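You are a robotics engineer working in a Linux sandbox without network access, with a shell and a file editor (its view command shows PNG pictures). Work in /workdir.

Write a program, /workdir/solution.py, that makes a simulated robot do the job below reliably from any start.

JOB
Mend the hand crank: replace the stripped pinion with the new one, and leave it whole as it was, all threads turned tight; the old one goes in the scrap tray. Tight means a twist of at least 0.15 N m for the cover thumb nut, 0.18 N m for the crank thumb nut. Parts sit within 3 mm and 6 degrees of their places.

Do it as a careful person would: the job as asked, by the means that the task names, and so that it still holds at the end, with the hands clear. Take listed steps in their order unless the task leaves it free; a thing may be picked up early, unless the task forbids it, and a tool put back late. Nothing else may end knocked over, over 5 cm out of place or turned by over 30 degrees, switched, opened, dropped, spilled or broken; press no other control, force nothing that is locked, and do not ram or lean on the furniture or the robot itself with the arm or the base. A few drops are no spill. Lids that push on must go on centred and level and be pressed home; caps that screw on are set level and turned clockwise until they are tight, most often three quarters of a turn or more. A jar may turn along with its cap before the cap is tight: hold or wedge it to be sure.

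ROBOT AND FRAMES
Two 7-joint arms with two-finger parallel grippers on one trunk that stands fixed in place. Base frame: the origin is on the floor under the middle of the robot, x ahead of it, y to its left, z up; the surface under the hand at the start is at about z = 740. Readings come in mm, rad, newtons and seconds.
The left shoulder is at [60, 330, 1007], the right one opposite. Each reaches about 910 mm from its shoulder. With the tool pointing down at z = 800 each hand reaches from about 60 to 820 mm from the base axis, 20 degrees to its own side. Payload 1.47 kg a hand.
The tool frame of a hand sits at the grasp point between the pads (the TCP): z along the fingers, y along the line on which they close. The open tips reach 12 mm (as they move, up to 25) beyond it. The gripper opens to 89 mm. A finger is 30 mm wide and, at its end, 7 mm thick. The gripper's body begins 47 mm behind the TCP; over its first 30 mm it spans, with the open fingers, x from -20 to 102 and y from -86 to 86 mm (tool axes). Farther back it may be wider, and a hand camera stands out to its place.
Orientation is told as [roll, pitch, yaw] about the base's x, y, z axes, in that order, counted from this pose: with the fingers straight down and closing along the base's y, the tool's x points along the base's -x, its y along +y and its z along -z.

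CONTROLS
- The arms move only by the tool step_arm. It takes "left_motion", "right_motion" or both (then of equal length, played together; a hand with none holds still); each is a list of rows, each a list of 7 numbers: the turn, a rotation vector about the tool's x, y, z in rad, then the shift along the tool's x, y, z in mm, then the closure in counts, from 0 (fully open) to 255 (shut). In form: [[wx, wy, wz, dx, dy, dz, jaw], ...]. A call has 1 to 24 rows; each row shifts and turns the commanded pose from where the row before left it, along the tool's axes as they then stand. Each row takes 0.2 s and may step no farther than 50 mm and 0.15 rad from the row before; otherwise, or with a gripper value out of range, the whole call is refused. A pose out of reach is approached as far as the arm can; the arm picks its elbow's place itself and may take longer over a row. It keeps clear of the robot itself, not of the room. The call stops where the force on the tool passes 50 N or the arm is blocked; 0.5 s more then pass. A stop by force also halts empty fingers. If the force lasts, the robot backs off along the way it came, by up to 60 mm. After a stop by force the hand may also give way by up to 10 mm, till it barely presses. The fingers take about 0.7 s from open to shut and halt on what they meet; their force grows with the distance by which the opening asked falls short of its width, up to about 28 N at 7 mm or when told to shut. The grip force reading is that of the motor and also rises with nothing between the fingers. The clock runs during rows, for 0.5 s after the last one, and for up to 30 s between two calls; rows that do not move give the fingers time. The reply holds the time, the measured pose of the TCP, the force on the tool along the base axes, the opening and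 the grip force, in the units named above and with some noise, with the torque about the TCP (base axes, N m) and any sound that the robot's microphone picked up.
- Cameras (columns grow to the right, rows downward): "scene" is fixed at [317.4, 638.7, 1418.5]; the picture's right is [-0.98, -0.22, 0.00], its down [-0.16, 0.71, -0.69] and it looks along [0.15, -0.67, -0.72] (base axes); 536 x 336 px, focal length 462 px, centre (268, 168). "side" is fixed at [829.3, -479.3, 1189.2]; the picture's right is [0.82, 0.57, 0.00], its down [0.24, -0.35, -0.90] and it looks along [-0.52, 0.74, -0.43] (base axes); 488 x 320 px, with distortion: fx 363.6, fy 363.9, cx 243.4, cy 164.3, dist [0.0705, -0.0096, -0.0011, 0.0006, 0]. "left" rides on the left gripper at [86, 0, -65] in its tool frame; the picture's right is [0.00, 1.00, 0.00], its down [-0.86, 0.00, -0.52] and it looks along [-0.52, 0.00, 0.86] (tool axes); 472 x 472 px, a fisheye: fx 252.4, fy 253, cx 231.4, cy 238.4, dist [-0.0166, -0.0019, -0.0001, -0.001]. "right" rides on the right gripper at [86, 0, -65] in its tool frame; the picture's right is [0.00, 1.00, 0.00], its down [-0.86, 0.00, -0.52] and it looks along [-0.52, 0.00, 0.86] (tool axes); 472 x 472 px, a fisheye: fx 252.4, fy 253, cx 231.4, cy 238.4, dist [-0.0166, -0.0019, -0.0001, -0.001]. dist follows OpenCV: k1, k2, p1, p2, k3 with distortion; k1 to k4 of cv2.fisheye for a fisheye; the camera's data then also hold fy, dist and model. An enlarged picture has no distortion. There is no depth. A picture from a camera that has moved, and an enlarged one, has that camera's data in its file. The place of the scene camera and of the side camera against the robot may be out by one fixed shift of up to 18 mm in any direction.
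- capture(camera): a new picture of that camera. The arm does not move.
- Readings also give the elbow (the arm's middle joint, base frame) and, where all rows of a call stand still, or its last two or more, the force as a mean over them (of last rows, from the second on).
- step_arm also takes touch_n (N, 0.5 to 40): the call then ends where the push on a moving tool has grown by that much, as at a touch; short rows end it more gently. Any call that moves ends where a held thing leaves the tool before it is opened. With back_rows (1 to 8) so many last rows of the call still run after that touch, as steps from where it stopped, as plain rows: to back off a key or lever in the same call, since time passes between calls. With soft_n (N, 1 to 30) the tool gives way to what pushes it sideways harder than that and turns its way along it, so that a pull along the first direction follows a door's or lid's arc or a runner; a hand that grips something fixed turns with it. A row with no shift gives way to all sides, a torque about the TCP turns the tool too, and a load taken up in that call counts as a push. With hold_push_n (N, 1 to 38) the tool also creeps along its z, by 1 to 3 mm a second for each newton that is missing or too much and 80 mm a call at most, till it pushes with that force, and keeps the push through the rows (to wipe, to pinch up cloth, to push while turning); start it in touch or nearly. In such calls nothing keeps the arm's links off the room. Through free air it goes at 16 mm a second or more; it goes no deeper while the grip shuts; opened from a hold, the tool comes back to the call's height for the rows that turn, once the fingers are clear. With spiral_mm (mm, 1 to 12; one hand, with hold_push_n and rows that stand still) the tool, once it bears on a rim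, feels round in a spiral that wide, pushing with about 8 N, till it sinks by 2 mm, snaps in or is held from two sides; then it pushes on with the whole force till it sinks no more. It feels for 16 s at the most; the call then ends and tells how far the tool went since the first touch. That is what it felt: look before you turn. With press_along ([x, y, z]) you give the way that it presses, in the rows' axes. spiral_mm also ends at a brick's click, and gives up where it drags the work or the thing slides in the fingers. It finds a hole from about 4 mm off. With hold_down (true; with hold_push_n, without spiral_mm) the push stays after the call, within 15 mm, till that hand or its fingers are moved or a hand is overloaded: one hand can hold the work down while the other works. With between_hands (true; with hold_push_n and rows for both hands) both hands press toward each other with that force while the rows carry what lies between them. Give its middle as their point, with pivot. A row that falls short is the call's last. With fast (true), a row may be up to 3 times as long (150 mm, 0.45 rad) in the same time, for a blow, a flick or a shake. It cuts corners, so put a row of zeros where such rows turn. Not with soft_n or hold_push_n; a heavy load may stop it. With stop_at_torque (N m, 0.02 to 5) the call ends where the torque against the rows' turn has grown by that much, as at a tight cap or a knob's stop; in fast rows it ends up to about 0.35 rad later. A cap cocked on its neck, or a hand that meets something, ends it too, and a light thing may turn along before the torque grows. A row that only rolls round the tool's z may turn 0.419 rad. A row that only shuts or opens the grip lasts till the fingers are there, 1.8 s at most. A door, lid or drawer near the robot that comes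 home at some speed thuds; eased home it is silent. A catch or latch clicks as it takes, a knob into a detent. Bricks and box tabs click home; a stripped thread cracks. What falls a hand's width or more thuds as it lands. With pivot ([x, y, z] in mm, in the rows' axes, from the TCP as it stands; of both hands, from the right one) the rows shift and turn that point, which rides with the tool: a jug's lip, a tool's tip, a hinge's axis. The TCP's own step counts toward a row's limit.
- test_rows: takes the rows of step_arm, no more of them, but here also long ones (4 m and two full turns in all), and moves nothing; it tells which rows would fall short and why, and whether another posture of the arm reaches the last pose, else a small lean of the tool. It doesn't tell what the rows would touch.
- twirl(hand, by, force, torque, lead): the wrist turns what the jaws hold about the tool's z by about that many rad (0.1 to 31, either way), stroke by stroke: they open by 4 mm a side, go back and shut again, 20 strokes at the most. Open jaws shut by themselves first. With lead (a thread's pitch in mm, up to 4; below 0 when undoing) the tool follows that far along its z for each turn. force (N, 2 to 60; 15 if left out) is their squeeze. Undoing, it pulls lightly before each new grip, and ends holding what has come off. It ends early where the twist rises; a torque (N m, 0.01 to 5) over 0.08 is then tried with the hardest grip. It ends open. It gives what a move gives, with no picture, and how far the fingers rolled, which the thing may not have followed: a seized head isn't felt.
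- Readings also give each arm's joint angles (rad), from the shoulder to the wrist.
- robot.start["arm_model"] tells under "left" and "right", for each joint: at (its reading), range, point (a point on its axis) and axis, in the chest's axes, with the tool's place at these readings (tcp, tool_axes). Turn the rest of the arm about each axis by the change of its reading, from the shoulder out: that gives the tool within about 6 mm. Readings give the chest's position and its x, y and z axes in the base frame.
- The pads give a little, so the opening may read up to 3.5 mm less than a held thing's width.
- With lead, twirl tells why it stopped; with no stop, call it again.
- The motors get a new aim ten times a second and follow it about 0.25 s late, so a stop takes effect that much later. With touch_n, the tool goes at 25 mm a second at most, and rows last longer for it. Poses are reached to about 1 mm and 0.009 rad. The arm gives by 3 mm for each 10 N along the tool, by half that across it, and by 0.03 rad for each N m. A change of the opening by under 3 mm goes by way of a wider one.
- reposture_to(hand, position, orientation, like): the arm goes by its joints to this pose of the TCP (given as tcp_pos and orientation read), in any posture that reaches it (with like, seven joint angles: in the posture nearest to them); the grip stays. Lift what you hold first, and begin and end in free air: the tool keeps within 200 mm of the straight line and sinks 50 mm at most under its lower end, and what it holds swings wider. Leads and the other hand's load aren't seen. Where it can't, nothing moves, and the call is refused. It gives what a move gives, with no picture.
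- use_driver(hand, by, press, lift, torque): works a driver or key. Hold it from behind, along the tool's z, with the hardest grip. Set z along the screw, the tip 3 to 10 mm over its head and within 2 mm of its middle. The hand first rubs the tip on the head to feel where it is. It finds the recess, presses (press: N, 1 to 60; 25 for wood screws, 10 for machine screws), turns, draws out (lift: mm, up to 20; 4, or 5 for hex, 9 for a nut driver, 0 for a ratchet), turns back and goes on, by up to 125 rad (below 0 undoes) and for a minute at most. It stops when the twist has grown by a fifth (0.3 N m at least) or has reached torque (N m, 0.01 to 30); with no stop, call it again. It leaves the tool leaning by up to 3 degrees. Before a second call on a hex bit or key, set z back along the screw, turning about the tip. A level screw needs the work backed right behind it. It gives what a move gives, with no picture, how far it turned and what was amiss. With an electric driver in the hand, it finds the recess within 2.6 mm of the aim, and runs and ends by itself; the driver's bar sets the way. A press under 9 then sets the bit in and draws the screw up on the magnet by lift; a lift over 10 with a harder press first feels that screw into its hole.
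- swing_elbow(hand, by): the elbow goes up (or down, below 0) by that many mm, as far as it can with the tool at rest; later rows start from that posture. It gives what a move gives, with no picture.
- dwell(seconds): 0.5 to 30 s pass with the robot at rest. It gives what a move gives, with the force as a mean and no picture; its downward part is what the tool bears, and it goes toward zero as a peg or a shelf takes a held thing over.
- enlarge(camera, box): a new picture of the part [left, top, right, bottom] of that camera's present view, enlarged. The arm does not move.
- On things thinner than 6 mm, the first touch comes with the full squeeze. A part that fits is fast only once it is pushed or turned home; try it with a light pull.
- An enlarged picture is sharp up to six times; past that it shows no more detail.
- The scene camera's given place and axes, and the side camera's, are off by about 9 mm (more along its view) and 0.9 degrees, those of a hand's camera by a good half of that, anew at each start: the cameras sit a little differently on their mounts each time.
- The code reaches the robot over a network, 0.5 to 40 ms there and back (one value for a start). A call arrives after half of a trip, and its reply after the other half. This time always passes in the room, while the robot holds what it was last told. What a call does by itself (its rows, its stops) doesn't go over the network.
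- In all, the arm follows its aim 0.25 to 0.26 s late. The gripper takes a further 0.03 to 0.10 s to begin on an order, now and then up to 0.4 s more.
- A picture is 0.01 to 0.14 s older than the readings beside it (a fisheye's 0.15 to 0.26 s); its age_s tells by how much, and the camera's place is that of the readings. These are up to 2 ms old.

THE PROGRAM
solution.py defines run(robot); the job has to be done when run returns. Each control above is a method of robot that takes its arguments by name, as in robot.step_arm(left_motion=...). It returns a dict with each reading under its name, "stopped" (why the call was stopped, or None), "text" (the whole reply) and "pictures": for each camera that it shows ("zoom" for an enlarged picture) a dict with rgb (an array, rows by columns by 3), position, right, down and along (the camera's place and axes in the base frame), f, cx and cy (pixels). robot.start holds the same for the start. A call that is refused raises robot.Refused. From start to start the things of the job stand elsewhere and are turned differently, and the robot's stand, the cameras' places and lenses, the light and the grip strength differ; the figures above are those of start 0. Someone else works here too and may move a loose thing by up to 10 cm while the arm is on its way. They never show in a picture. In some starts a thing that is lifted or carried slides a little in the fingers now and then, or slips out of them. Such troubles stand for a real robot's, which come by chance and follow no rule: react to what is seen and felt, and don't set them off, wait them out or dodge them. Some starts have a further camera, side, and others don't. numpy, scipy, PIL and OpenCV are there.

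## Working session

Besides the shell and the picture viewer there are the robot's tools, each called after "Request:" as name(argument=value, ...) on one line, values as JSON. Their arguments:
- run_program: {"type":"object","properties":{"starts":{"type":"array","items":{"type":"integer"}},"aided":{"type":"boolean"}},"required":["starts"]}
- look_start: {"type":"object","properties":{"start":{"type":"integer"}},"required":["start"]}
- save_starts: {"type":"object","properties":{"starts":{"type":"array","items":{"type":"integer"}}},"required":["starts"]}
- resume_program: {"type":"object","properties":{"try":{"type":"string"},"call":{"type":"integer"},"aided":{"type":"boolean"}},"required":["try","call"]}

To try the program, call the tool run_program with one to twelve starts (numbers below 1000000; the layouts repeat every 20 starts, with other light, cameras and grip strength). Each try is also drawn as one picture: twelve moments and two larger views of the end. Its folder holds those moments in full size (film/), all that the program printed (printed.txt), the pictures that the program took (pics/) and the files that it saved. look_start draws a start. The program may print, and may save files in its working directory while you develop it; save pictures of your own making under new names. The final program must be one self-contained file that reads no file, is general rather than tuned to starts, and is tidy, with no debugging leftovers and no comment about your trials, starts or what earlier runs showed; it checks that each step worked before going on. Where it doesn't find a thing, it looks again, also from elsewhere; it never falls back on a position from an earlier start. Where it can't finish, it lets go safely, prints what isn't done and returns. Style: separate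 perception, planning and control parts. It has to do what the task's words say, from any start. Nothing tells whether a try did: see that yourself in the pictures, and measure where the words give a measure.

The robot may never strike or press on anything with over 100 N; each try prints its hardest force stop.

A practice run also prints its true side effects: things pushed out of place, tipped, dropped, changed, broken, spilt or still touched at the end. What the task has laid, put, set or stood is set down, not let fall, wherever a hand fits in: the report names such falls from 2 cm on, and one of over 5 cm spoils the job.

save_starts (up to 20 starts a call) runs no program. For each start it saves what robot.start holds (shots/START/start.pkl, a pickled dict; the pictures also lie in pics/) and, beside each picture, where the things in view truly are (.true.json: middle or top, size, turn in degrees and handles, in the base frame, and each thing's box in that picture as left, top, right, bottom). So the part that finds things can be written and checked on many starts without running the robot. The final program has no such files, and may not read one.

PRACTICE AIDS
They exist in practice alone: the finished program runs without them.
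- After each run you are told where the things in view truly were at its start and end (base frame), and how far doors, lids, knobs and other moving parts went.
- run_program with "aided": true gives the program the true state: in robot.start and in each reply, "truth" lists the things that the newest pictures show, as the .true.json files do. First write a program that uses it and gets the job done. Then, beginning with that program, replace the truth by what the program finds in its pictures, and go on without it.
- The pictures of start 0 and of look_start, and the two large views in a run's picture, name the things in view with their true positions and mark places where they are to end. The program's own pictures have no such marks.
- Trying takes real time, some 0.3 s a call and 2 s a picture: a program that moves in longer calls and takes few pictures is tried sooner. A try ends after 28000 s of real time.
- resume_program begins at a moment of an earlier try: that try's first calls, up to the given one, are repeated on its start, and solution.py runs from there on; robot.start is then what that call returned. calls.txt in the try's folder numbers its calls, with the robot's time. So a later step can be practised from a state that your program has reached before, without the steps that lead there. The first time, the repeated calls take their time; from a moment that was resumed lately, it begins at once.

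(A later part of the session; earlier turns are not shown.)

View /workdir/v/a.png

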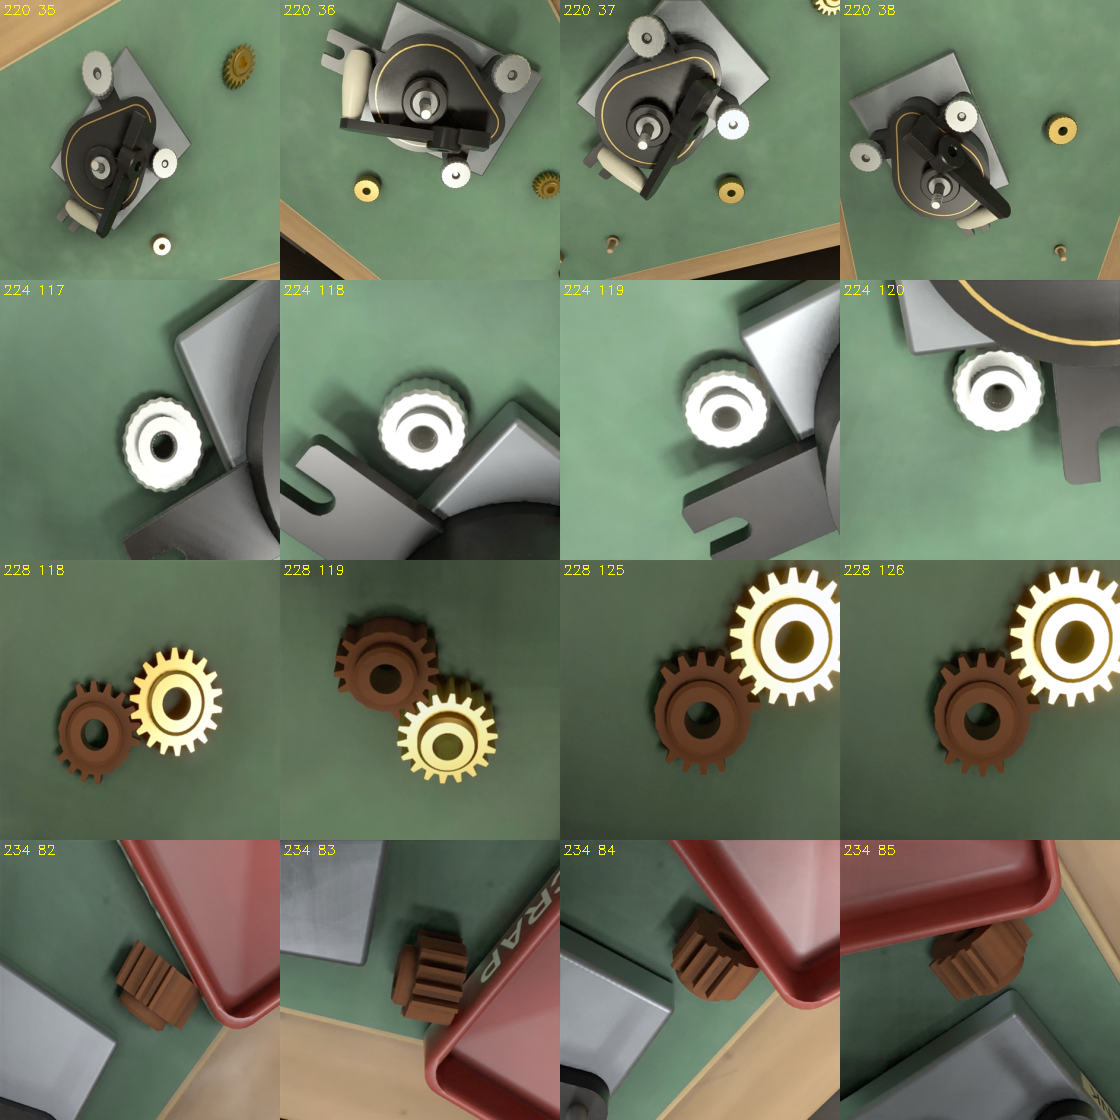

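```bash
cd /workdir && ls && cat cfg.json && ls runs | tail -5 && wc -l src/* && cat build.sh
```

```text
arm.py
base.py
build.sh
cal.pkl
cal17.pkl
cases
cfg.json
collect1.py
collect2.py
dev.py
e1.py
e2.py
ev.sh
ex.py
exp.py
exp1.py
exp_rec.py
f1.py
f2.py
fitm.py
hooks.py
hues.pkl
lg.sh
mont.py
o0.txt
o1.txt
pics
prm.pkl
prm1.pkl
prog.py
rg.sh
runs
shots
show.sh
solution.py
src
src_bak_031
src_v1
start0
sum.py
sv.py
t1.py
t10.py
t11.py
t12.py
t13.py
t14.py
t15.py
t16.py
t17.py
t18.py
t19.py
t2.py
t20.py
t21.py
t22.py
t3.py
t4.py
t5.py
t6.py
t7.py
t8.py
t9.py
th.py
tum.py
v
{"chaos":0.45,"until":1300,"seed":5}
035_start227
035_start228
035_start230
035_start234
035_start237
   80 src/p1_head.py
  251 src/p2_model.py
  354 src/p3_vision.py
  138 src/p3b_tumbled.py
  346 src/p4_plan.py
  178 src/p5_hand.py
  612 src/p6_work.py
 1959 total
#!/bin/bash
cd /workdir; cat $(LC_ALL=C ls src/p*.py) > solution.py; [ "$1" = final ] || cat hooks.py >> solution.py; python3 -c "import solution" && wc -l solution.py
```

```bash
cd /workdir && cat src/p6_work.py
```

```text
class Mover:
    """Takes the hand and its load about over the bench."""
    WAYPOINT, HOME = upright(SHOULDER + [450, -140, 0]), upright(SHOULDER + [410, -20, 0])

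    def __init__(self, hand, bench):
        self.hand, self.bench = hand, bench
        self.part = self.hold = None

    @property
    def yaw(self):
        return yaw_of(self.hand.aim)

    def pass_over(self, goal):
        """Go over everything to a pose, or to as little above it as is safe. Tells whether it got there."""
        hand, relief = self.hand, Relief(self.bench.obstacles(), self.bench.floor + 12)
        bulk = filling(hand_boxes(hand.opening))
        if self.part:
            bulk = np.vstack([bulk, apply(self.hold, self.part.shape.solid.skin)])
        goal = relief.over(goal, bulk)
        way = relief.route(hand.way_to(goal, 25.0), bulk, 25.0)
        return hand.move(way[0]) and hand.follow(way) and hand.move(goal)

    def travel(self, goal):
        if not self.pass_over(goal) and not self.pass_over(goal):
            self.straighten()
            if not self.pass_over(goal):
                raise Failure("the arm can't get to where it is needed")

    def rise(self, height):
        """Go straight up till the hand is at least so high over the mat."""
        self.hand.move(raised(self.hand.aim, max(self.bench.floor + height - self.hand.aim[2, 3], 0)))

    def retreat(self, by=24.0):
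        self.hand.feel(backed_off(self.hand.aim, by), force=10, step=8.0)

    def straighten(self):
        """Bring the arm back to its plain posture, high over the mat."""
        self.rise(150)
        self.hand.move(self.WAYPOINT)
        self.hand.reposture(self.HOME)

    def keep_posture(self):
        if abs(self.hand.read("joint angles")[2]) > 0.7:
            self.straighten()


class Scout(Mover):
    """Goes and looks, and keeps what is known of the bench up to date."""

    def __init__(self, hand, bench):
        super().__init__(hand, bench)
        self.eye = Eye(hand)

    def see(self, points=None, margin=0.0):
        """A view, enlarged on some points if given, without what the hand's load hides."""
        view = self.eye.wide() if points is None else self.eye.close(points, margin)
        if self.part:
            view.block(apply(view.hand @ self.hold, self.part.shape.solid.skin))
        return view

    def survey(self):
        """Two views from high up that take in the whole mat."""
        bench, views = self.bench, []
        middle = (bench.low + bench.high) / 2
        for aside in sorted((-170, 170), key=lambda y: abs(middle[1] + y - self.hand.aim[1, 3])):
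            self.travel(viewpoint(at_height(middle + [50, aside], bench.floor), 0.0, 320))
            views.append(self.see())
        return views

    def chart(self, views, height=6.0):
        bench = self.bench
        return Chart(views, at_height((bench.low + bench.high) / 2, bench.floor + height), 480, bench.colour)

    def find_crank(self, views):
        """Where the crank roughly stands, by its edges within the large patches on the mat."""
        bench = self.bench
        for blob in self.chart(views).things(bench.low + 6, bench.high - 6)[:3]:
            if blob.area < 6000:
                break
            middle = at_height(blob.points.mean(axis=0), bench.floor)
            self.travel(viewpoint(middle, 0.0, 280))
            view = self.see(np.array([middle + [0, 0, 30]]), 115)
            pose, score = search(view, bench.crank_edges(), upright(middle), 60, np.radians(np.arange(0, 360, 4)), 2.0)
            if score > 0.3:
                bench.body = pose
                return
        raise Failure("the crank is not to be seen")

    def calibrate(self):
        """Find the camera's mounting error and the mat's height from views all round the crank."""
        bench, views, poses = self.bench, [], []
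        edges, middle = bench.crank_edges(), apply(bench.body, [18, 0, 50])
        for turn, pitch, ahead in ((1.5, 0, 0), (0.7, 0.3, 70), (0, -0.45, 0), (-0.7, 0, 90), (-1.5, 0, 0)):
            self.travel(looking_at(middle, azimuth(middle) + turn, 175 - 55 * pitch, ahead, pitch))
            view = self.see(apply(bench.body, edges.points), 12)
            pose = max((search(view, edges, raised(bench.body, dz), 18, np.radians([-4, -2, 0, 2, 4]))
                        for dz in (-8, 0, 8)), key=itemgetter(1))[0]
            pose = refine(view, edges, pose, (X, Y, Z, YAW), reaches=(2.0, 1.2))[0]
            pose, share = refine(view, edges, pose, range(6))
            if share > 0.45:
                views.append(view)
                poses.append(pose)
        if len(views) < 4:
            raise Failure("the crank is not to be made out")
        mount, pose, share = calibrate(views, poses, edges)
        if share < 0.5:
            raise Failure("the views of the crank don't agree")
        self.eye.mount, bench.body, bench.floor = mount, pose, pose[2, 3]

    def touch_off(self):
        """Touch the top of the crank thumb nut with the fingertips, to tie the camera's heights to theirs."""
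        bench, hand = self.bench, self.hand
        top = apply(bench.pose_of(bench.crank_nut), [0, 0, CRANK_NUT.solid.top + tip_reach(0)])
        touch = upright(top, bench.free_turn(bench.crank_nut)[0])
        hand.set_opening(0)
        self.travel(touch)
        if hand.feel(raised(touch, 6)) and not hand.feel(raised(touch, -5), 3.0, 0.7):
            rise = hand.pose[2, 3] - top[2]
            self.eye.shift(rise)
            bench.body, bench.floor = raised(bench.body, rise), bench.floor + rise
        self.retreat()

    def measure_crank(self, yaw):
        """Look down on the crank to learn exactly where it stands."""
        bench = self.bench
        for turn in (0, 0.8, -0.8):
            edges, middle = bench.crank_edges(), apply(bench.body, [22, 0, 16])
            self.travel(viewpoint(middle, yaw + turn, 190, 0 if self.part is bench.cover else 25))
            view = self.see(apply(bench.body, edges.points), 6)
            guess = search(view, edges, bench.body, 14, np.radians(np.arange(-9, 10, 1.5)))[0]
            pose, share = max((refine(view, edges, start, (X, Y, YAW)) for start in (bench.body, guess)),
                              key=itemgetter(1))
            if share > 0.5:
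                bench.body = pose
                return
            self.find_crank(self.survey())
        raise Failure("the crank is not to be made out")

    def measure_seat(self):
        """See past the held part where its seat is. Tells whether the crank is still there."""
        bench, seat = self.bench, self.part.seat
        edges = bench.crank_edges().where(lambda x, y, z: np.hypot(x - seat[0, 3], y) < 35 + 50 * (seat[0, 3] < 9))
        view = self.see(apply(bench.body, edges.points), 3)
        pose, share = refine(view, edges, bench.body, (X, Y), reaches=(1.2, 0.8, 0.5))
        if share > 0.4:
            bench.body = pose
        return share > 0.4

    def find_tray(self):
        """Look down on the scrap tray; search the mat for it if it is not where it was."""
        bench = self.bench
        middle = at_height(bench.tray[:3, 3], bench.floor + TRAY.top)
        self.travel(viewpoint(middle, azimuth(middle), 190))
        trays = Chart([self.see()], middle, 200, bench.colour).trays(bench.low, bench.high)
        trays = trays or self.chart(self.survey(), TRAY.top).trays(bench.low, bench.high)
        if not trays:
            raise Failure("the scrap tray is not to be found")
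        bench.tray = raised(trays[0].pose, -TRAY.top)

    def find(self, part, yaw):
        """Look from above at a loose part that stands about where it was, to learn exactly where."""
        shape = part.shape
        self.travel(viewpoint(part.loose[:3, 3], yaw, 140 + shape.solid.radius, 25))
        pose, share = fit_lying(self.see(apply(part.loose, shape.edges.points), 15), shape, part.loose, 12, 0.2)
        if share < 0.55:
            raise Lost(f"the {part.name} is not where it was")
        part.loose = pose

    def sight(self, shape, guess):
        """The pose of a part that is between the fingers, if it is seen there."""
        eye = apply(np.linalg.inv(guess) @ self.hand.pose, CAMERA)
        if eye[2] < 0.4 * np.linalg.norm(eye):
            return None
        pose, share = fit_gripped(self.eye.close(apply(guess, shape.edges.points), 7), shape, guess)
        return pose if share > 0.55 else None

    def check_hold(self):
        """See how the part now sits in the fingers. Tells whether it was seen."""
        self.hand.settle()
        pose = self.sight(self.part.shape, self.hand.pose @ self.hold)
        if pose is not None:
            self.hold = np.linalg.inv(self.hand.pose) @ pose
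        return pose is not None

    def strays(self, views, part=None):
        """The patches on the mat that no known thing, other than that part, accounts for."""
        bench = self.bench
        for view, (solid, pose) in product(views, bench.solids(without=part)):
            view.block_round(apply(pose, solid.skin), 6)
        clutter = cKDTree(bench.clutter[:, :2])
        return [blob for blob in self.chart(views).traces(bench.low + 6, bench.high - 6)
                if blob.area > 100 and np.mean(clutter.query(blob.points[:, :2])[0] > 8) > 0.4]

    def look_into(self, hideout, part, aside):
        """Look from four sides for a part in a hideout. Gives its likeliest pose there and how well that is seen."""
        bench, extent, views = self.bench, part.shape.solid.extent, []
        self.keep_posture()
        for turn, ahead in ((0, 0), (1.2, 90), (0, 110), (-1.2, 90)):
            self.travel(viewpoint(hideout.middle, azimuth(hideout.place) + turn + aside, 190 + 0.7 * extent, ahead))
            views.append(self.see(np.array([hideout.middle]), hideout.reach + extent))
        return find_tumbled(views, bench.colour, part.shape, hideout, bench.solids(without=part))

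    def locate(self, part, misses):
        """Search for a part till it is plainly seen, the more plainly the more grasps have missed. Gives its pose."""
        best = None, min(0.55 + 0.05 * misses, PLAINLY_SEEN)
        for aside in (0.0, 0.6):
            for hideout in self.bench.hideouts(part, self.strays(self.survey(), part)):
                with suppress(Failure):
                    best = max(best, self.look_into(hideout, part, aside), key=itemgetter(1))
                if best[1] > PLAINLY_SEEN + 0.04 * max(misses - 1, 0):
                    break
            if best[1] > PLAINLY_SEEN:
                break
        if best[0] is None:
            raise Failure(f"the {part.name} is not to be found")
        return best[0]


class Fitter(Scout):
    """Takes parts and puts them where they belong."""

    # ------------------------------------------------------------ taking

    def reach_for(self, part, yaw):
        """Bring the open fingers round a part, and see that it is between them. Gives its pose."""
        bench, hand, shape = self.bench, self.hand, part.shape
        for _ in range(4):
            grasp = bench.grasp(part, yaw)
            look = self.measure_crank if part.seated else partial(self.find, part)
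            look(yaw if grasp is None else yaw_of(grasp))
            grasp = bench.grasp(part, yaw)
            if grasp is None:
                raise (Failure if part.seated else Lost)(f"the hand can't get at the {part.name}")
            hand.set_opening(shape.width + 11)
            self.travel(grasp)
            if hand.feel(raised(grasp, 8), step=8.0) and hand.feel(grasp):
                expected = bench.pose_of(part) @ shape.stance
                pose = self.sight(shape, expected)
                if pose is not None and np.linalg.norm(pose[:3, 3] - expected[:3, 3]) < 4:
                    return pose
            self.retreat()
        raise Failure(f"the fingers don't get round the {part.name}")

    def lift(self, part, pose, rise, force):
        """Lift the gripped part if it comes freely, else go back. Tells whether it came."""
        hand, start = self.hand, self.hand.aim
        self.part, self.hold, part.held = part, np.linalg.inv(hand.pose) @ pose, True
        if hand.feel(raised(start, rise), force, force / 4):
            return True
        if hand.play(hand.way_to(start, 4.0), touch_n=20):
            hand.sync()
        self.part, self.hold, part.held = None, None, False
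        return False

    def take(self, part, yaw):
        """Take up a part that stands loose or lies free on its seat."""
        hand, shape = self.hand, part.shape
        for _ in range(4):
            pose = self.reach_for(part, yaw)
            if hand.grip(shape.width) and self.lift(part, pose, shape.entry + 3 if part.seated else 8, 12):
                return
            hand.set_opening(shape.width + 11)
            self.retreat()
        raise Failure(f"the {part.name} can't be taken up")

    def grip_nut(self, part, expected):
        """See the nut on its thread between the open fingers, centre them and grip. Gives its pose."""
        seen = self.sight(part.shape, expected)
        pose = upright((expected if seen is None else seen)[:3, 3], self.yaw)
        self.hand.feel(pose @ part.shape.grip)
        if not self.hand.grip(part.shape.width):
            part.loose = pose
            raise Lost(f"the {part.name} is not on its thread")
        return pose

    def turn_back(self, shape, yaw):
        """Open the fingers round a nut and roll the wrist to begin the next stroke."""
        hand = self.hand
        hand.set_opening(shape.width + 8)
        hand.roll(hand.turn_to(upright(hand.aim[:3, 3], yaw)))

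    def unscrew(self, part):
        """Turn a nut off its thread and take it."""
        hand, shape = self.hand, part.shape
        low, high = self.bench.free_turn(part)
        pose = self.reach_for(part, low)
        seat = (self.bench.body @ part.seat)[2, 3]
        for _ in range(int(90 / (high - low))):
            pose = self.grip_nut(part, pose)
            turn = hand.turn_to(upright(hand.aim[:3, 3], high))
            hand.roll(turn, shape.lead)
            pose = upright(pose[:3, 3] + [0, 0, turn * shape.lead / (2 * np.pi)], self.yaw)
            if pose[2, 3] > seat + (THREAD_TURNS - 0.6) * shape.lead and self.lift(part, pose, 8, 4):
                return
            self.turn_back(shape, low)
        raise Failure(f"the {part.name} doesn't come off")

    # ------------------------------------------------------------ putting down

    def let_go(self, loose):
        """Open the fingers; the part stays at that pose, or on its seat."""
        self.hand.set_opening(self.hand.opening + 9)
        self.part.loose, self.part.held = loose, False
        self.part = self.hold = None

    def set_down(self, place, yaw, pitch=0.0, slack=4.0):
        """Stand the held part on a place, unless something higher than the slack is there. Tells whether it did."""
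        hand, part, shape = self.hand, self.part, self.part.shape
        self.travel(standing(shape, self.hold, place, yaw, pitch))
        known = self.check_hold()
        goal = clear_of_floor(standing(shape, self.hold, place, yaw, pitch), hand.opening, place[2])
        if hand.feel(raised(goal, 6), step=8.0):
            hand.feel(raised(goal, -12), 3.0, 1.2)
        if known and hand.pose[2, 3] > goal[2, 3] + slack:
            self.retreat()
            return False
        left = hand.pose @ self.hold
        self.let_go(left)
        pose = self.sight(shape, upright(at_height(left[:3, 3], place[2]), yaw_of(left)) @ shape.stance)
        self.retreat()
        if pose is None or tilt_of(pose) > 0.2 or abs(pose[2, 3] - place[2]) > 2.5:
            raise Lost(f"the {part.name} is not seen to stand")
        part.loose = upright(at_height(pose[:3, 3], place[2]), yaw_of(pose))
        return True

    def park(self):
        """Put the held part down on the mat."""
        bench, shape = self.bench, self.part.shape
        for slack in (4.0, 4.0, 10.0, 30.0):
            place, yaw = bench.parking(shape, self.hold, self.hand.opening, self.hand.aim)
            if self.set_down(place, yaw, slack=slack):
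                return
            bench.clutter = np.vstack([bench.clutter, place + [0, 0, 20]])
        raise Failure(f"the {self.part.name} can't be put down")

    def take_off(self, part):
        """Take a part off the crank, if it is still there, and put it aside."""
        if not part.seated:
            return
        if part.shape.lead:
            self.unscrew(part)
        else:
            self.take(part, yaw_of(self.bench.body))
        self.park()

    def scrap(self, part):
        """Put a part in the scrap tray."""
        bench = self.bench
        self.find_tray()
        for _ in range(5):
            if not part.held:
                self.take(part, self.yaw)
            self.set_down(*bench.scrapping(part.shape, self.hold, self.yaw))
            self.find_tray()
            if not part.held and bench.in_tray(part.loose[:3, 3]):
                return
        raise Failure(f"the {part.name} can't be put in the tray")

    # ------------------------------------------------------------ putting on

    def press_on(self, goal):
        """Push the held part down to a pose, giving way sideways to its post. Tells whether it got there."""
        hand = self.hand
        for _ in range(3):
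            before = hand.pose[2, 3]
            hand.feel(raised(hand.aim, goal[2, 3] - 3 - hand.aim[2, 3]), 6.0, 1.0)
            if hand.pose[2, 3] < goal[2, 3] + 1.5:
                return True
            if hand.pose[2, 3] > before - 0.3:
                break
            hand.sync()
            hand.feel(raised(hand.aim, 0.5))
        return False

    def slide_on(self, yaw, depth):
        """Slide the held part so far on to its post, with the hand as near to that yaw as the part allows.

        Tells whether it went on; it is not tried with a part that has slid in the fingers.
        """
        bench, hand, part = self.bench, self.hand, self.part
        for spread in (0.0, 1.2, 2.2):
            self.travel(raised(bench.placing(part, self.hold, yaw), part.shape.entry + 20))
            if not (self.check_hold() and holds_well(part.shape, self.hold)):
                return False
            if not self.measure_seat():
                self.measure_crank(yaw)
                self.travel(raised(bench.placing(part, self.hold, yaw), part.shape.entry + 20))
            mouth = raised(bench.placing(part, self.hold, yaw), part.shape.entry)
            for angle in np.arange(5 if spread else 3) * 0.8 * np.pi:
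                start = frame(spread * heading(angle)) @ mouth
                steps = ((8, 8.0), (4, 2.0), (2, 2.0)) if angle == 0 else ((2, 2.0),)
                if all(hand.feel(raised(start, rise), step=step) for rise, step in steps) \
                        and self.press_on(raised(start, -depth)):
                    return True
                hand.feel(raised(hand.aim, max(mouth[2, 3] + 3 - hand.aim[2, 3], 1)), force=15)
        return False

    def bring(self, part, yaw, depth):
        """Take a loose part and slide it on to its post; if that fails, put it down and take it anew."""
        for _ in range(4):
            self.measure_crank(yaw)
            self.take(part, yaw)
            if self.slide_on(yaw, depth):
                return
            self.park()
        raise Failure(f"the {part.name} doesn't go on")

    def fit(self, part):
        """Put a loose part on its seat, and see it sit."""
        self.bring(part, yaw_of(self.bench.body), part.shape.entry)
        left = self.hand.pose @ self.hold
        self.let_go(None)
        pose = self.sight(part.shape, left)
        self.retreat()
        if pose is not None and not sits(part, self.bench.body, pose):
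            part.loose = pose
            raise Lost(f"the {part.name} doesn't sit")

    def run_down(self, part, pose, low, high):
        """Turn a nut down its thread till it meets its seat. Gives its pose there, or where it binds."""
        shape, seat, stops = part.shape, self.bench.pose_of(part)[2, 3], 0
        for _ in range(int(90 / (high - low))):
            self.turn_back(shape, high)
            pose = self.grip_nut(part, pose)
            near = pose[2, 3] < seat + 1.5
            stopped = self.hand.roll(low - high, shape.lead, step=0.14 if near else 0.415, stop_at_torque=0.14)
            stops = stops + 1 if stopped else 0
            if stops > (0 if near else 2):
                break
        return pose

    def tighten(self, part, pose, low, high):
        """Turn a nut on in small steps till the wrist feels well over the torque asked. Tells whether it did."""
        hand, shape = self.hand, part.shape
        for _ in range(5):
            self.turn_back(shape, high)
            pose = self.grip_nut(part, pose)
            if not sits(part, self.bench.body, pose):
                return False
            felt = [0.0] * 6
            for _ in range(int(min(high - low, 3.0) / 0.1)):
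                hand.roll(-0.1)
                felt.append(hand.read("wrist_torque")[2])
                if np.mean(felt[-2:]) > shape.torque + 0.06 or np.mean(felt[-6:]) > shape.torque + 0.02:
                    return True
        return False

    def screw_on(self, part):
        """Set a loose nut on its thread and turn it tight; if it binds, take it off and begin again."""
        hand, shape = self.hand, part.shape
        for _ in range(3):
            low, high = self.bench.free_turn(part)
            self.bring(part, high, 3.5)
            pose = hand.pose @ self.hold
            with suppress(Lost):
                hand.roll(low - high, shape.lead, pose[:3, 3], stop_at_torque=0.15)
            self.let_go(None)
            pose = self.run_down(part, pose, low, high)
            tight = self.tighten(part, pose, low, high)
            hand.set_opening(shape.width + 8)
            self.retreat()
            if tight:
                return
            part.loose = pose
            self.unscrew(part)
            self.park()
        raise Failure(f"the {part.name} doesn't turn tight")

    # ------------------------------------------------------------ setting right

    def stand_back(self):
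        """Draw the hand up and away from where a part was lost."""
        hand = self.hand
        if self.part:
            pose = hand.pose @ self.hold
            self.let_go(upright(at_height(pose[:3, 3], self.bench.floor), yaw_of(pose)))
        self.retreat(40)
        self.rise(160)
        hand.set_opening(OPENINGS[-1])
        self.keep_posture()

    def rescue(self, part, missed):
        """Take a part however it lies, by a grasp unlike those that missed, and put it down as upright as may be."""
        hand = self.hand
        self.keep_posture()
        for grasp, width, opening in self.bench.rescues(part):
            if any(np.allclose(grasp, other, atol=[0.25, 0.25, 0.25, 10]) for other in missed):
                continue
            missed.append(grasp)
            hand.set_opening(opening)
            if self.pass_over(backed_off(grasp, 40)):
                break
        else:
            raise Failure(f"the hand can't get at the {part.name}")
        if hand.feel(backed_off(grasp, 40), step=8.0) and hand.feel(backed_off(grasp, 8), step=8.0):
            hand.feel(grasp, 3.0, 1.5)
            if np.linalg.norm(hand.pose[:3, 3] - grasp[:3, 3]) < 4 and hand.grip(width):
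                pose = frame(hand.pose[:3, 1] * (hand.pose[:3, 1] @ (hand.pose - grasp)[:3, 3])) @ part.loose
                if self.lift(part, pose, part.shape.entry + 3, 12):
                    missed.clear()
                    return self.park()
        hand.set_opening(opening)
        raise Lost(f"the {part.name} was not caught")

    def recover(self, part):
        """Find a part that is not where it should be, and get it to stand on the mat where the hand can work."""
        bench, missed = self.bench, []
        for _ in range(10):
            with suppress(Lost):
                self.stand_back()
                pose = part.loose = self.locate(part, len(missed))
                stands = tilt_of(pose) < 0.25
                if not part.shape.lead and lies_on_seat(part, bench.body, pose):
                    part.loose = None
                    return
                if stands and abs(pose[2, 3] - bench.floor) < 3 and not bench.in_tray(pose[:3, 3]):
                    part.loose = upright(at_height(pose[:3, 3], bench.floor), yaw_of(pose))
                    if bench.grasp(part, self.yaw) is not None:
                        return
                if stands and part.shape.lead and distance(pose[:3, 3], (bench.body @ part.seat)[:3, 3]) < 3:
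                    part.loose = levelled(pose)
                    self.unscrew(part)
                    return self.park()
                return self.rescue(part, missed)
        raise Failure(f"the {part.name} can't be set upright")

    def give_up(self):
        """Put down what the hand holds and take it clear of everything."""
        with suppress(Failure):
            if self.part:
                self.park()
        if self.part:
            with suppress(Failure):
                self.hand.feel(raised(self.hand.aim, -200), step=8.0)
        self.hand.set_opening(self.hand.opening + 10)
        self.retreat()
        self.rise(200)


class Job:
    """The steps of the repair, in their order."""

    def __init__(self, robot):
        self.bench = Bench()
        self.fitter, self.idle_hand = Fitter(Hand(robot, "left"), self.bench), Hand(robot, "right")

    def steps(self):
        bench, fitter = self.bench, self.fitter
        off = bench.crank_nut, bench.crank_arm, *bench.cover_nuts, bench.cover
        return [("finding the things", self.look_round),
                *((f"taking off the {part.name}", partial(self.persist, fitter.take_off, part)) for part in off),
                ("scrapping the stripped pinion", partial(self.persist, fitter.scrap, bench.old_pinion)),
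                *((f"putting on the {part.name}",
                   partial(self.persist, fitter.screw_on if part.shape.lead else fitter.fit, part))
                  for part in (bench.new_pinion, *off[::-1])),
                ("checking the crank", self.inspect)]

    def persist(self, action, part):
        """Do something with a part; whenever the part gets lost, recover it and begin again."""
        for _ in range(7):
            self.fitter.keep_posture()
            with suppress(Lost):
                return action(part)
            self.fitter.recover(part)
        raise Failure(f"the {part.name} keeps getting away")

    def look_round(self):
        bench, scout, hand = self.bench, self.fitter, self.idle_hand
        rest = at_height(SHOULDERS["right"] + 330 * heading(-0.7), max(hand.pose[2, 3], 1060))
        hand.move(upright(rest, yaw_of(hand.pose) - 0.7 - azimuth(hand.pose[:3, 3], "right")))
        scout.hand.reposture(scout.HOME)
        views = []
        for _ in range(2):
            views += scout.survey()
            chart = scout.chart(views)
            bench.colour, (bench.low, bench.high) = chart.colour, chart.mat()
        scout.find_crank(views)
        scout.calibrate()
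        scout.touch_off()
        for view in views:
            view.mount = scout.eye.mount
        chart = scout.chart(views)
        bench.low, bench.high = chart.mat()
        trays = scout.chart(views[-2:], TRAY.top).trays(bench.low, bench.high)
        crank = cKDTree(apply(bench.body, BODY.skin)[:, :2])
        small = [blob for blob in chart.things(bench.low + 6, bench.high - 6)
                 if blob.area < 1500 and crank.query(blob.pose[:2, 3])[0] > 15]
        if not trays or not small:
            raise Failure("the scrap tray or the new pinion is not to be seen")
        bench.tray = raised(trays[0].pose, -TRAY.top)
        small.sort(key=lambda blob: abs(blob.size - 25).sum())
        bench.new_pinion.loose = upright(at_height(small[0].pose[:3, 3], bench.floor))
        for blob in scout.strays(views[-2:]):
            bench.clutter = np.vstack([bench.clutter, blob.points[::3] + [0, 0, 16]])

    def inspect(self):
        self.fitter.measure_crank(yaw_of(self.bench.body))
        self.fitter.rise(200)


def run(robot):
    job = Job(robot)
    steps = job.steps()
    for done, (name, step) in enumerate(steps):
        try:
            step()
        except (Failure, robot.Refused) as failure:
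            job.fitter.give_up()
            print(f"Stopped: {failure}. Not done: {'; '.join(name for name, _ in steps[done:])}.")
            return
```

```bash
cd /workdir && cat src/p4_plan.py
```

```text
# ================================================================ planning

SHOULDERS = {"left": np.array([60.0, 330.0, 1007.0]), "right": np.array([60.0, -330.0, 1007.0])}
SHOULDER = SHOULDERS["left"]
CAMERA = np.array([86.0, 0.0, 64.0])
WRIST = np.array([0.0, 0.0, 240.0])
WRIST_RANGE = 2.6
PITCH_RANGE = (-1.0, 0.6)
PAD_POINTS = [np.array([x, 0.0, z]) for z in (-19, -22, -25) for x in (0, 4, -4, 8, -8)]


def azimuth(position, side="left"):
    return np.arctan2(*(position[:2] - SHOULDERS[side][:2])[::-1])


def within_reach(pose):
    """Whether the arm can hold the hand at this pose and a little above it, with room for the wrist to turn."""
    wrist = apply(pose, WRIST) + [0, 0, 40]
    bearing = azimuth(wrist)
    return (distance(wrist, SHOULDER) > 200 and np.linalg.norm(wrist - SHOULDER) < 705
            and pose[:3, 2] @ heading(bearing) < 0.6 and abs(wrap(yaw_of(pose) - bearing)) <= WRIST_RANGE + 0.15)


def looking_at(point, yaw, height, ahead=0.0, pitch=0.0):
    """The hand's pose that has the camera at some height over a point, or so far beyond it."""
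    return pitched(point + [0, 0, height] + ahead * heading(yaw), yaw, pitch) @ frame(-CAMERA)


def viewpoint(point, yaw, height, ahead=0.0):
    """A pose in reach, turned as little as may be from that yaw, for looking down on a point."""
    for pitch, back in ((0, 0), (0, 50), (-0.4, 50), (-0.8, 120)):
        for turn in (0, 0.4, -0.4, 0.8, -0.8, 1.4, -1.4, 2.2, -2.2, np.pi):
            pose = looking_at(point, yaw + turn, height, ahead - back, pitch)
            if within_reach(pose):
                return pose
    raise Failure("the arm can't get to where it is needed")


def hand_boxes(opening):
    """Boxes round the hand and the wrist, in the hand's frame, each as its lowest and its highest corner."""
    tip, half = -tip_reach(opening), opening / 2
    boxes = [[[-20, -half - 42, tip + 48], [20, half + 42, 77]], [[-20, -35, 47], [102, 35, 100]],
             [[-42, -86, 77], [42, 86, 110]], [[-55, -86, 110], [55, 86, 220]], [[-115, -115, 220], [115, 115, 320]]]
    for outer, z in ((half + 8, tip), (half + 16, tip + 16)):
        boxes += [[[-15, half, z], [15, outer, 40]], [[-15, -outer, z], [15, -half, 40]]]
    return np.array(boxes, float)


def filling(boxes, spacing=15.0):
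    """Points that fill some boxes, corners included."""
    return np.vstack([list(product(*(np.linspace(a, b, int((b - a) / spacing) + 2) for a, b in corners.T)))
                      for corners in boxes])


def clearance(pose, boxes, obstacles):
    """How far the hand's boxes are from the nearest obstacle; gaps along the fingers, better known, count more."""
    local = apply(np.linalg.inv(pose), obstacles)
    local = local[np.abs(local[:, :2]).max(axis=1) < 140]
    gaps = np.maximum(np.maximum(boxes[:, :1] - local, local - boxes[:, 1:]), 0)
    return np.linalg.norm(gaps * [1, 1, 4], axis=-1).min(initial=40.0)


def sweep(start, goal, turn, count):
    """Poses along the straight way between two poses, which turns by so much about the vertical."""
    lean = Rotation.from_matrix(upright([0, 0, 0], -turn)[:3, :3] @ goal[:3, :3] @ start[:3, :3].T).as_rotvec()
    return [upright(start[:3, 3] + share * (goal[:3, 3] - start[:3, 3]), share * turn)
            @ twist(np.r_[0, 0, 0, share * lean]) @ frame([0, 0, 0], start[:3, :3])
            for share in np.linspace(0, 1, count + 1)]


def backed_off(pose, by):
    """The pose moved as nearly upward as it can be while the fingers stay in their planes."""
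    way = np.array([0, 0, 1]) - pose[2, 1] * pose[:3, 1]
    return frame(by * way / np.linalg.norm(way)) @ pose


def righting(lean):
    """The hand's pitch that stands a part upright which leans so in it, or else lays it on its side."""
    pitch = np.clip(-lean, *PITCH_RANGE)
    return pitch if abs(lean + pitch) < 0.5 else np.clip(np.sign(lean) * np.pi / 2 - lean, *PITCH_RANGE)


def standing(shape, hold, place, yaw, pitch=0.0):
    """The hand's pose that has a held part righted, then tipped by a further pitch, and resting on a place."""
    up = hold[:3, :3] @ shape.stance[2, :3]
    pose = pitched([0, 0, 0], yaw, righting(np.arctan2(up[0], up[2])) + pitch)
    return frame(place - shape.solid.foot(pose @ hold)) @ pose


def catches(shape, pose):
    """Ways to take a part at any pose, the best first: the cost, the grip's frame, its width and the lean left."""
    found = []
    for (grip, width), angle in product(shape.grips, np.radians(np.arange(-180, 180, 5))):
        turned = pose @ grip @ pitched([0, 0, 0], 0, angle)
        pitch, laid = np.arctan2(-turned[2, 0], turned[2, 2]), righting(-angle)
        if abs(turned[2, 1]) < 0.45 and PITCH_RANGE[0] <= pitch <= PITCH_RANGE[1]:
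            cost = (10 * abs(laid - angle) + abs(pitch) + abs(laid) + 8 * abs(turned[2, 1])
                    + 0.03 * np.linalg.norm(grip[:3, 3] - shape.grip[:3, 3]))
            found.append((cost, turned, width, abs(laid - angle)))
    return sorted(found, key=itemgetter(0))


def next_grasps(shape, pose):
    """Hand poses, with the width, that work with a part standing at this pose, or that right it if it lies."""
    if tilt_of(pose) < 0.8:
        return [] if shape.small else [(levelled(pose) @ shape.grip, shape.width)]
    return [(grip @ frame(-PAD_POINTS[0]), width) for _, grip, width, lean in catches(shape, pose) if lean < 0.2][:6]


def has_room(pose, width, obstacles, room):
    """Whether the hand, open round something of that width, has so much room at this pose, turned a little or not."""
    poses = [frame(pose[:3, 3], upright([0, 0, 0], turn)[:3, :3] @ pose[:3, :3]) for turn in (-0.1, 0.1)]
    return (all(map(within_reach, poses))
            and all(clearance(turned, hand_boxes(width + 24), obstacles) > room for turned in poses))


def clear_of_floor(pose, opening, floor):
    """The pose, raised as far as is needed for no part of the hand to be under a floor."""
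    return raised(pose, max(floor - apply(pose, filling(hand_boxes(opening), np.inf))[:, 2].min(), 0))


def holds_well(shape, hold):
    """Whether a held part sits in the fingers about as it was taken."""
    slide = apply(hold, shape.grip[:3, 3] * [not shape.small, 1, 1])
    return abs(slide[0]) < 9 and abs(slide[2]) < 4.5 and tilt_of(hold) < 0.25


def sits(part, body, pose):
    """Whether a part at that pose is on its seat."""
    off = np.linalg.inv(body @ part.seat) @ pose
    return np.linalg.norm(off[:3, 3]) < 2.2 and (part.shape.small or abs(yaw_of(off)) < 0.08)


def lies_on_seat(part, body, pose):
    """Whether a part at that roughly known pose has fallen back on to its seat."""
    middle = part.shape.solid.middle
    return np.linalg.norm(apply(body @ part.seat, middle) - apply(pose, middle)) < 3 and tilt_of(pose) < 0.45


class Relief:
    """The heights of some obstacles, spread sideways by a margin, over a level ground."""
    CELL, MARGIN, HEADROOM = 4.0, 16.0, 14.0

    def __init__(self, obstacles, ground):
        self.low = obstacles[:, :2].min(axis=0) - 2 * self.MARGIN
        size = (obstacles[:, :2].max(axis=0) + 2 * self.MARGIN - self.low) / self.CELL
        self.heights = np.full(size.astype(int), ground, np.float32)
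        np.maximum.at(self.heights, self._cells(obstacles), obstacles[:, 2])
        span = int(2 * self.MARGIN / self.CELL) + 1
        self.heights = cv2.dilate(self.heights, cv2.getStructuringElement(cv2.MORPH_ELLIPSE, (span, span)))

    def _cells(self, points):
        cells = np.clip((points[:, :2] - self.low) / self.CELL, 0, np.array(self.heights.shape) - 1)
        return tuple(cells.astype(int).T)

    def over(self, pose, bulk):
        """The pose, raised as far as is needed for these points of it to be over everything."""
        points = apply(pose, bulk)
        return raised(pose, max((self.heights[self._cells(points)] - points[:, 2]).max() + self.HEADROOM, 0))

    def route(self, way, bulk, climb):
        """The poses of a way, raised to pass over everything, with no more than some climb between two."""
        heights = maximum_filter1d([self.over(pose, bulk)[2, 3] for pose in way], 3)
        steps = np.arange(len(way))
        heights = (heights - climb * np.abs(steps - steps[:, None])).max(axis=1)
        return [raised(pose, height - pose[2, 3]) for pose, height in zip(way, heights)]


class Bench:
    """What is known of the mat and the things on it, and where the hand has room."""

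    def __init__(self):
        self.floor = 752.0
        self.low, self.high = np.array([350.0, -260.0]), np.array([670.0, 540.0])
        self.colour = self.body = self.tray = None
        self.clutter = np.empty((0, 3))
        self.crank_nut = Part("crank thumb nut", CRANK_NUT, upright([0, 0, 76]))
        self.crank_arm = Part("crank arm", CRANK_ARM, upright([0, 0, 60]))
        self.cover_nuts = [Part("cover thumb nut", COVER_NUT, raised(stud, 47)) for stud in STUDS]
        self.cover = Part("gear cover", COVER, upright([0, 0, 24]))
        self.old_pinion = Part("stripped pinion", STRIPPED_PINION, upright([48, 0, 26]))
        self.new_pinion = Part("new pinion", PINION, upright([48, 0, 26]), loose=upright([0, 0, 0]))
        self.parts = [self.crank_nut, self.crank_arm, *self.cover_nuts, self.cover, self.old_pinion, self.new_pinion]

    def pose_of(self, part):
        return self.body @ part.seat if part.seated else part.loose

    def crank_edges(self):
        """The edges that the body and the parts on it show from above."""
        edges = PLATE_EDGES + AXLE_EDGES + STUD_EDGES
        if not self.crank_arm.seated:
            edges += HUB_EDGES
        if self.cover.seated:
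            cover = COVER.edges.moved(self.cover.seat).where(lambda x, y, z: z < 50)
            for nut in self.cover_nuts:
                if nut.seated:
                    cover = cover.where(lambda x, y, z: np.hypot(x - nut.seat[0, 3], y - nut.seat[1, 3]) > 16)
            edges += cover
        else:
            edges += GEARBOX_EDGES
            if not (self.old_pinion.seated or self.new_pinion.seated):
                edges += PIN_EDGES
        if self.crank_arm.seated:
            edges = edges.where(lambda x, y, z: (x > 0) | (abs(y) > 20) | (z > 70))
        for nut in (self.crank_nut, *self.cover_nuts):
            if nut.seated:
                edges += nut.shape.edges.moved(nut.seat).where(lambda x, y, z: z > nut.seat[2, 3] + 13.5)
        return edges

    def solids(self, without=None):
        """The solid and the pose of everything on the mat but one part."""
        parts = [(part.shape.solid, self.pose_of(part)) for part in self.parts if not part.held and part is not without]
        return [(BODY, self.body), *parts] + [(TRAY, self.tray)] * (self.tray is not None)

    def things(self, without=None):
        return np.vstack([self.clutter] + [apply(pose, solid.skin) for solid, pose in self.solids(without)])

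    def over_ground(self, points):
        """How far the lowest of some points is over the mat, or over the table round it."""
        beside = np.any((points[:, :2] < self.low - 4) | (points[:, :2] > self.high + 4), axis=1)
        return (points[:, 2] - self.floor + MAT_THICKNESS * beside).min()

    def obstacles(self, without=None, leeway=0.0):
        """The things on the mat, and whatever may stand at its ends or lean, some leeway off, behind it."""
        lying = [part.shape.solid.foot(part.loose)[0] for part in self.parts if not part.seated and not part.held]
        foot = max(self.high[0] + 12, max(lying, default=0.0) + 20) + leeway
        y, height = np.meshgrid(np.arange(self.low[1], self.high[1], 20.0), np.arange(0.0, 260.0, 12.0))
        leaflet = np.column_stack([(foot + 0.6 * height).ravel(), y.ravel(), height.ravel()])
        ends = list(product(np.arange(self.low[0], self.high[0] + 60, 10.0), (self.low[1] - 5, self.high[1] + 5),
                            np.arange(15.0, 106.0, 15.0)))
        around = np.vstack([leaflet, ends]) + [0, 0, self.floor]
        return around if self.body is None else np.vstack([around, self.things(without)])

    def hideouts(self, part, strays):
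        """Where a lost part may be: at some stray patches on the mat, on the things near by, or behind the mat."""
        solid, things, tile = part.shape.solid, self.things(without=part), 56.0
        last = at_height(solid.foot(part.loose), self.floor)
        on_post = [raised(self.body @ part.seat, rise) for rise in np.arange(0, part.shape.entry + 6, 5)]

        def hideout(place, reach):
            under = np.abs(things - place)[:, :2].max(axis=1) < reach + 0.3 * solid.extent
            likely = [pose for pose in (part.loose, *on_post) if distance(apply(pose, solid.middle), place) < reach + 10]
            return Hideout(place, reach, (things[under, 2] - place[2]).max(initial=3.0), likely)

        patches = [at_height(blob.points.mean(axis=0), self.floor) for blob in strays if blob.area > 12 * solid.extent]
        tiles = np.unique(np.round((things - last) / tile) * [tile, tile, 0], axis=0) + last
        behind = np.array([[self.high[0] + 8 + tile / 2, y, self.floor - MAT_THICKNESS]
                           for y in np.arange(self.low[1], self.high[1], tile)])
        nearest = partial(sorted, key=partial(distance, last))
        return ([hideout(place, 14 + 0.3 * solid.extent) for place in nearest(patches)[:4]]
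                + [hideout(place, tile / 2 + 4) for place in nearest(nearest(tiles)[:12] + nearest(behind)[:9])])

    def grasp(self, part, yaw):
        """The hand's pose for working with a part that has room for the fingers and is near that yaw, if any."""
        shape, pose = part.shape, self.pose_of(part)
        turns = [0.0] if part.seated and shape.period else np.arange(0, 6.28, shape.period or np.pi / 36)
        options = (levelled(pose) @ upright([0, 0, 0], turn) @ shape.grip for turn in turns)
        boxes, obstacles = hand_boxes(shape.width + 11), self.obstacles(without=part)
        rooms = [(clearance(option, boxes, obstacles), option) for option in options if within_reach(option)]
        scored = [(min(room, 15) - 3 * abs(wrap(yaw_of(option) - yaw)), option) for room, option in rooms
                  if part.seated or room > 3]
        return max(scored, key=itemgetter(0))[1] if scored else None

    def rescues(self, part):
        """Hand poses, with the width and the opening, that take a part however it lies; those that right it first."""
        shape, corners, options = part.shape, filling(hand_boxes(30), np.inf), []
        for cost, grip, width, _ in catches(shape, part.loose):
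            for pad in PAD_POINTS:
                pose = grip @ frame(-pad)
                if self.over_ground(apply(pose, corners)) > 0.5 and within_reach(pose):
                    fall = -apply(standing(shape, np.linalg.inv(pose) @ part.loose, 0.0, 0.0), corners)[:, 2].min()
                    options.append((cost + 0.1 * np.linalg.norm(pad - PAD_POINTS[0]) + 0.2 * max(fall, 0), pose, width))
        options.sort(key=itemgetter(0))
        for room, spread, leeway in ((4.0, 12, 0), (2.5, 9, 0), (1.0, 7, 0), (2.5, 9, 25)):
            obstacles = self.obstacles(leeway=leeway)
            for _, pose, width in options:
                opening = min(width + spread, OPENINGS[-1])
                if all(clearance(backed_off(pose, by), hand_boxes(opening), obstacles) > room for by in (0, 14, 30)):
                    yield pose, width, opening

    def placing(self, part, hold, yaw):
        """The hand's pose, as near to that yaw as the part allows, that has the held part on its seat."""
        seat, wanted = self.body @ part.seat, yaw + yaw_of(hold)
        if part.shape.period:
            wanted -= wrap(wanted - yaw_of(seat), part.shape.period)
        return upright(seat[:3, 3], wanted) @ np.linalg.inv(hold)

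    def parking(self, shape, hold, width, start):
        """The nearest place on the bare mat, and the hand's yaw, for a held part, well clear of everything else."""
        cell, obstacles, boxes = 4.0, self.obstacles(), hand_boxes(width + 16)
        free = np.ones(((self.high - self.low) / cell).astype(int) + 1, np.uint8)

        def cells(points):
            return tuple(np.clip((points[..., :2] - self.low) / cell, 0, np.array(free.shape) - 1).astype(int).T)

        free[cells(self.things())] = 0
        free[[0, -1]] = free[:, [0, -1]] = 0
        room = cell * cv2.distanceTransform(free, cv2.DIST_L2, 5)
        places = np.array(list(product(*map(np.arange, self.low, self.high, (16.0, 16.0)), [self.floor])))
        places = np.array([place for place in places if 300 < distance(place, SHOULDER) < 600])
        options = []
        for turn in np.arange(-4, 5) * np.pi / 4:
            hand = standing(shape, hold, 0.0, yaw_of(start) + turn)
            gaps = room[cells(places[:, None] + apply(hand @ hold, shape.solid.rims.points[::4]))].min(axis=0)
            wanted = 40 if tilt_of(hand @ hold) < 0.2 else 80
            costs = np.hypot(*(places - start[:3, 3])[:, :2].T) + 60 * abs(turn) + 12 * np.maximum(wanted - gaps, 0)
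            grasps = next_grasps(shape, hand @ hold)
            options += [(cost, gap, place, hand, grasps) for cost, gap, place in zip(costs, gaps, places)]
        options.sort(key=itemgetter(0))
        for part_room, hand_room, next_room in ((27, 18, 6), (27, 10, 6), (14, 10, 3), (14, 4, 3), (14, 4, -1)):
            for _, gap, place, hand, grasps in options:
                hand = frame(place) @ hand
                if gap > part_room and within_reach(hand) and clearance(hand, boxes, obstacles) > hand_room:
                    rooms = (has_room(frame(place) @ grasp, span, obstacles, next_room) for grasp, span in grasps)
                    if not grasps or any(rooms):
                        return place, yaw_of(hand)
        raise Failure("the mat has no free place")

    def scrapping(self, shape, hold, yaw):
        """A place in the tray for a held part, and the hand's yaw and pitch there."""
        boxes, obstacles = hand_boxes(shape.width + 9), self.obstacles()
        scored = []
        for x, turn, pitch in product((0, 18, -18), np.arange(12) * np.pi / 6, (0.0, -0.2, -0.4, -0.6)):
            option = apply(self.tray, [x, 0, TRAY_FLOOR]), yaw_of(self.tray) + turn, pitch
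            hand = standing(shape, hold, *option)
            if within_reach(hand):
                room = clearance(hand, boxes, obstacles[obstacles[:, 2] > self.floor + TRAY_FLOOR + 2])
                scored.append((min(room, 12) + 20 * pitch - 0.1 * abs(x) - abs(wrap(option[1] - yaw)), option))
        if not scored:
            raise Failure("the scrap tray is out of reach")
        return max(scored, key=itemgetter(0))[1]

    def in_tray(self, point):
        return bool(np.all(np.abs(apply(np.linalg.inv(self.tray), point)) < TRAY_SIZE * [0.5, 0.5, 1]))

    def free_turn(self, part):
        """The longest span of yaws through which the hand can turn on a nut."""
        position = apply(self.body @ part.seat, part.shape.grip[:3, 3])
        yaws = azimuth(position) + np.linspace(-WRIST_RANGE, WRIST_RANGE, 27)
        boxes, obstacles = hand_boxes(part.shape.width + 8), self.obstacles(without=part)
        room = np.array([clearance(upright(position, yaw), boxes, obstacles) for yaw in yaws])
        free = np.flatnonzero(room >= min(6.0, np.median(room)))
        span = max(np.split(free, np.flatnonzero(np.diff(free) > 1) + 1), key=len)
        return yaws[span[0]], yaws[span[-1]]
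```

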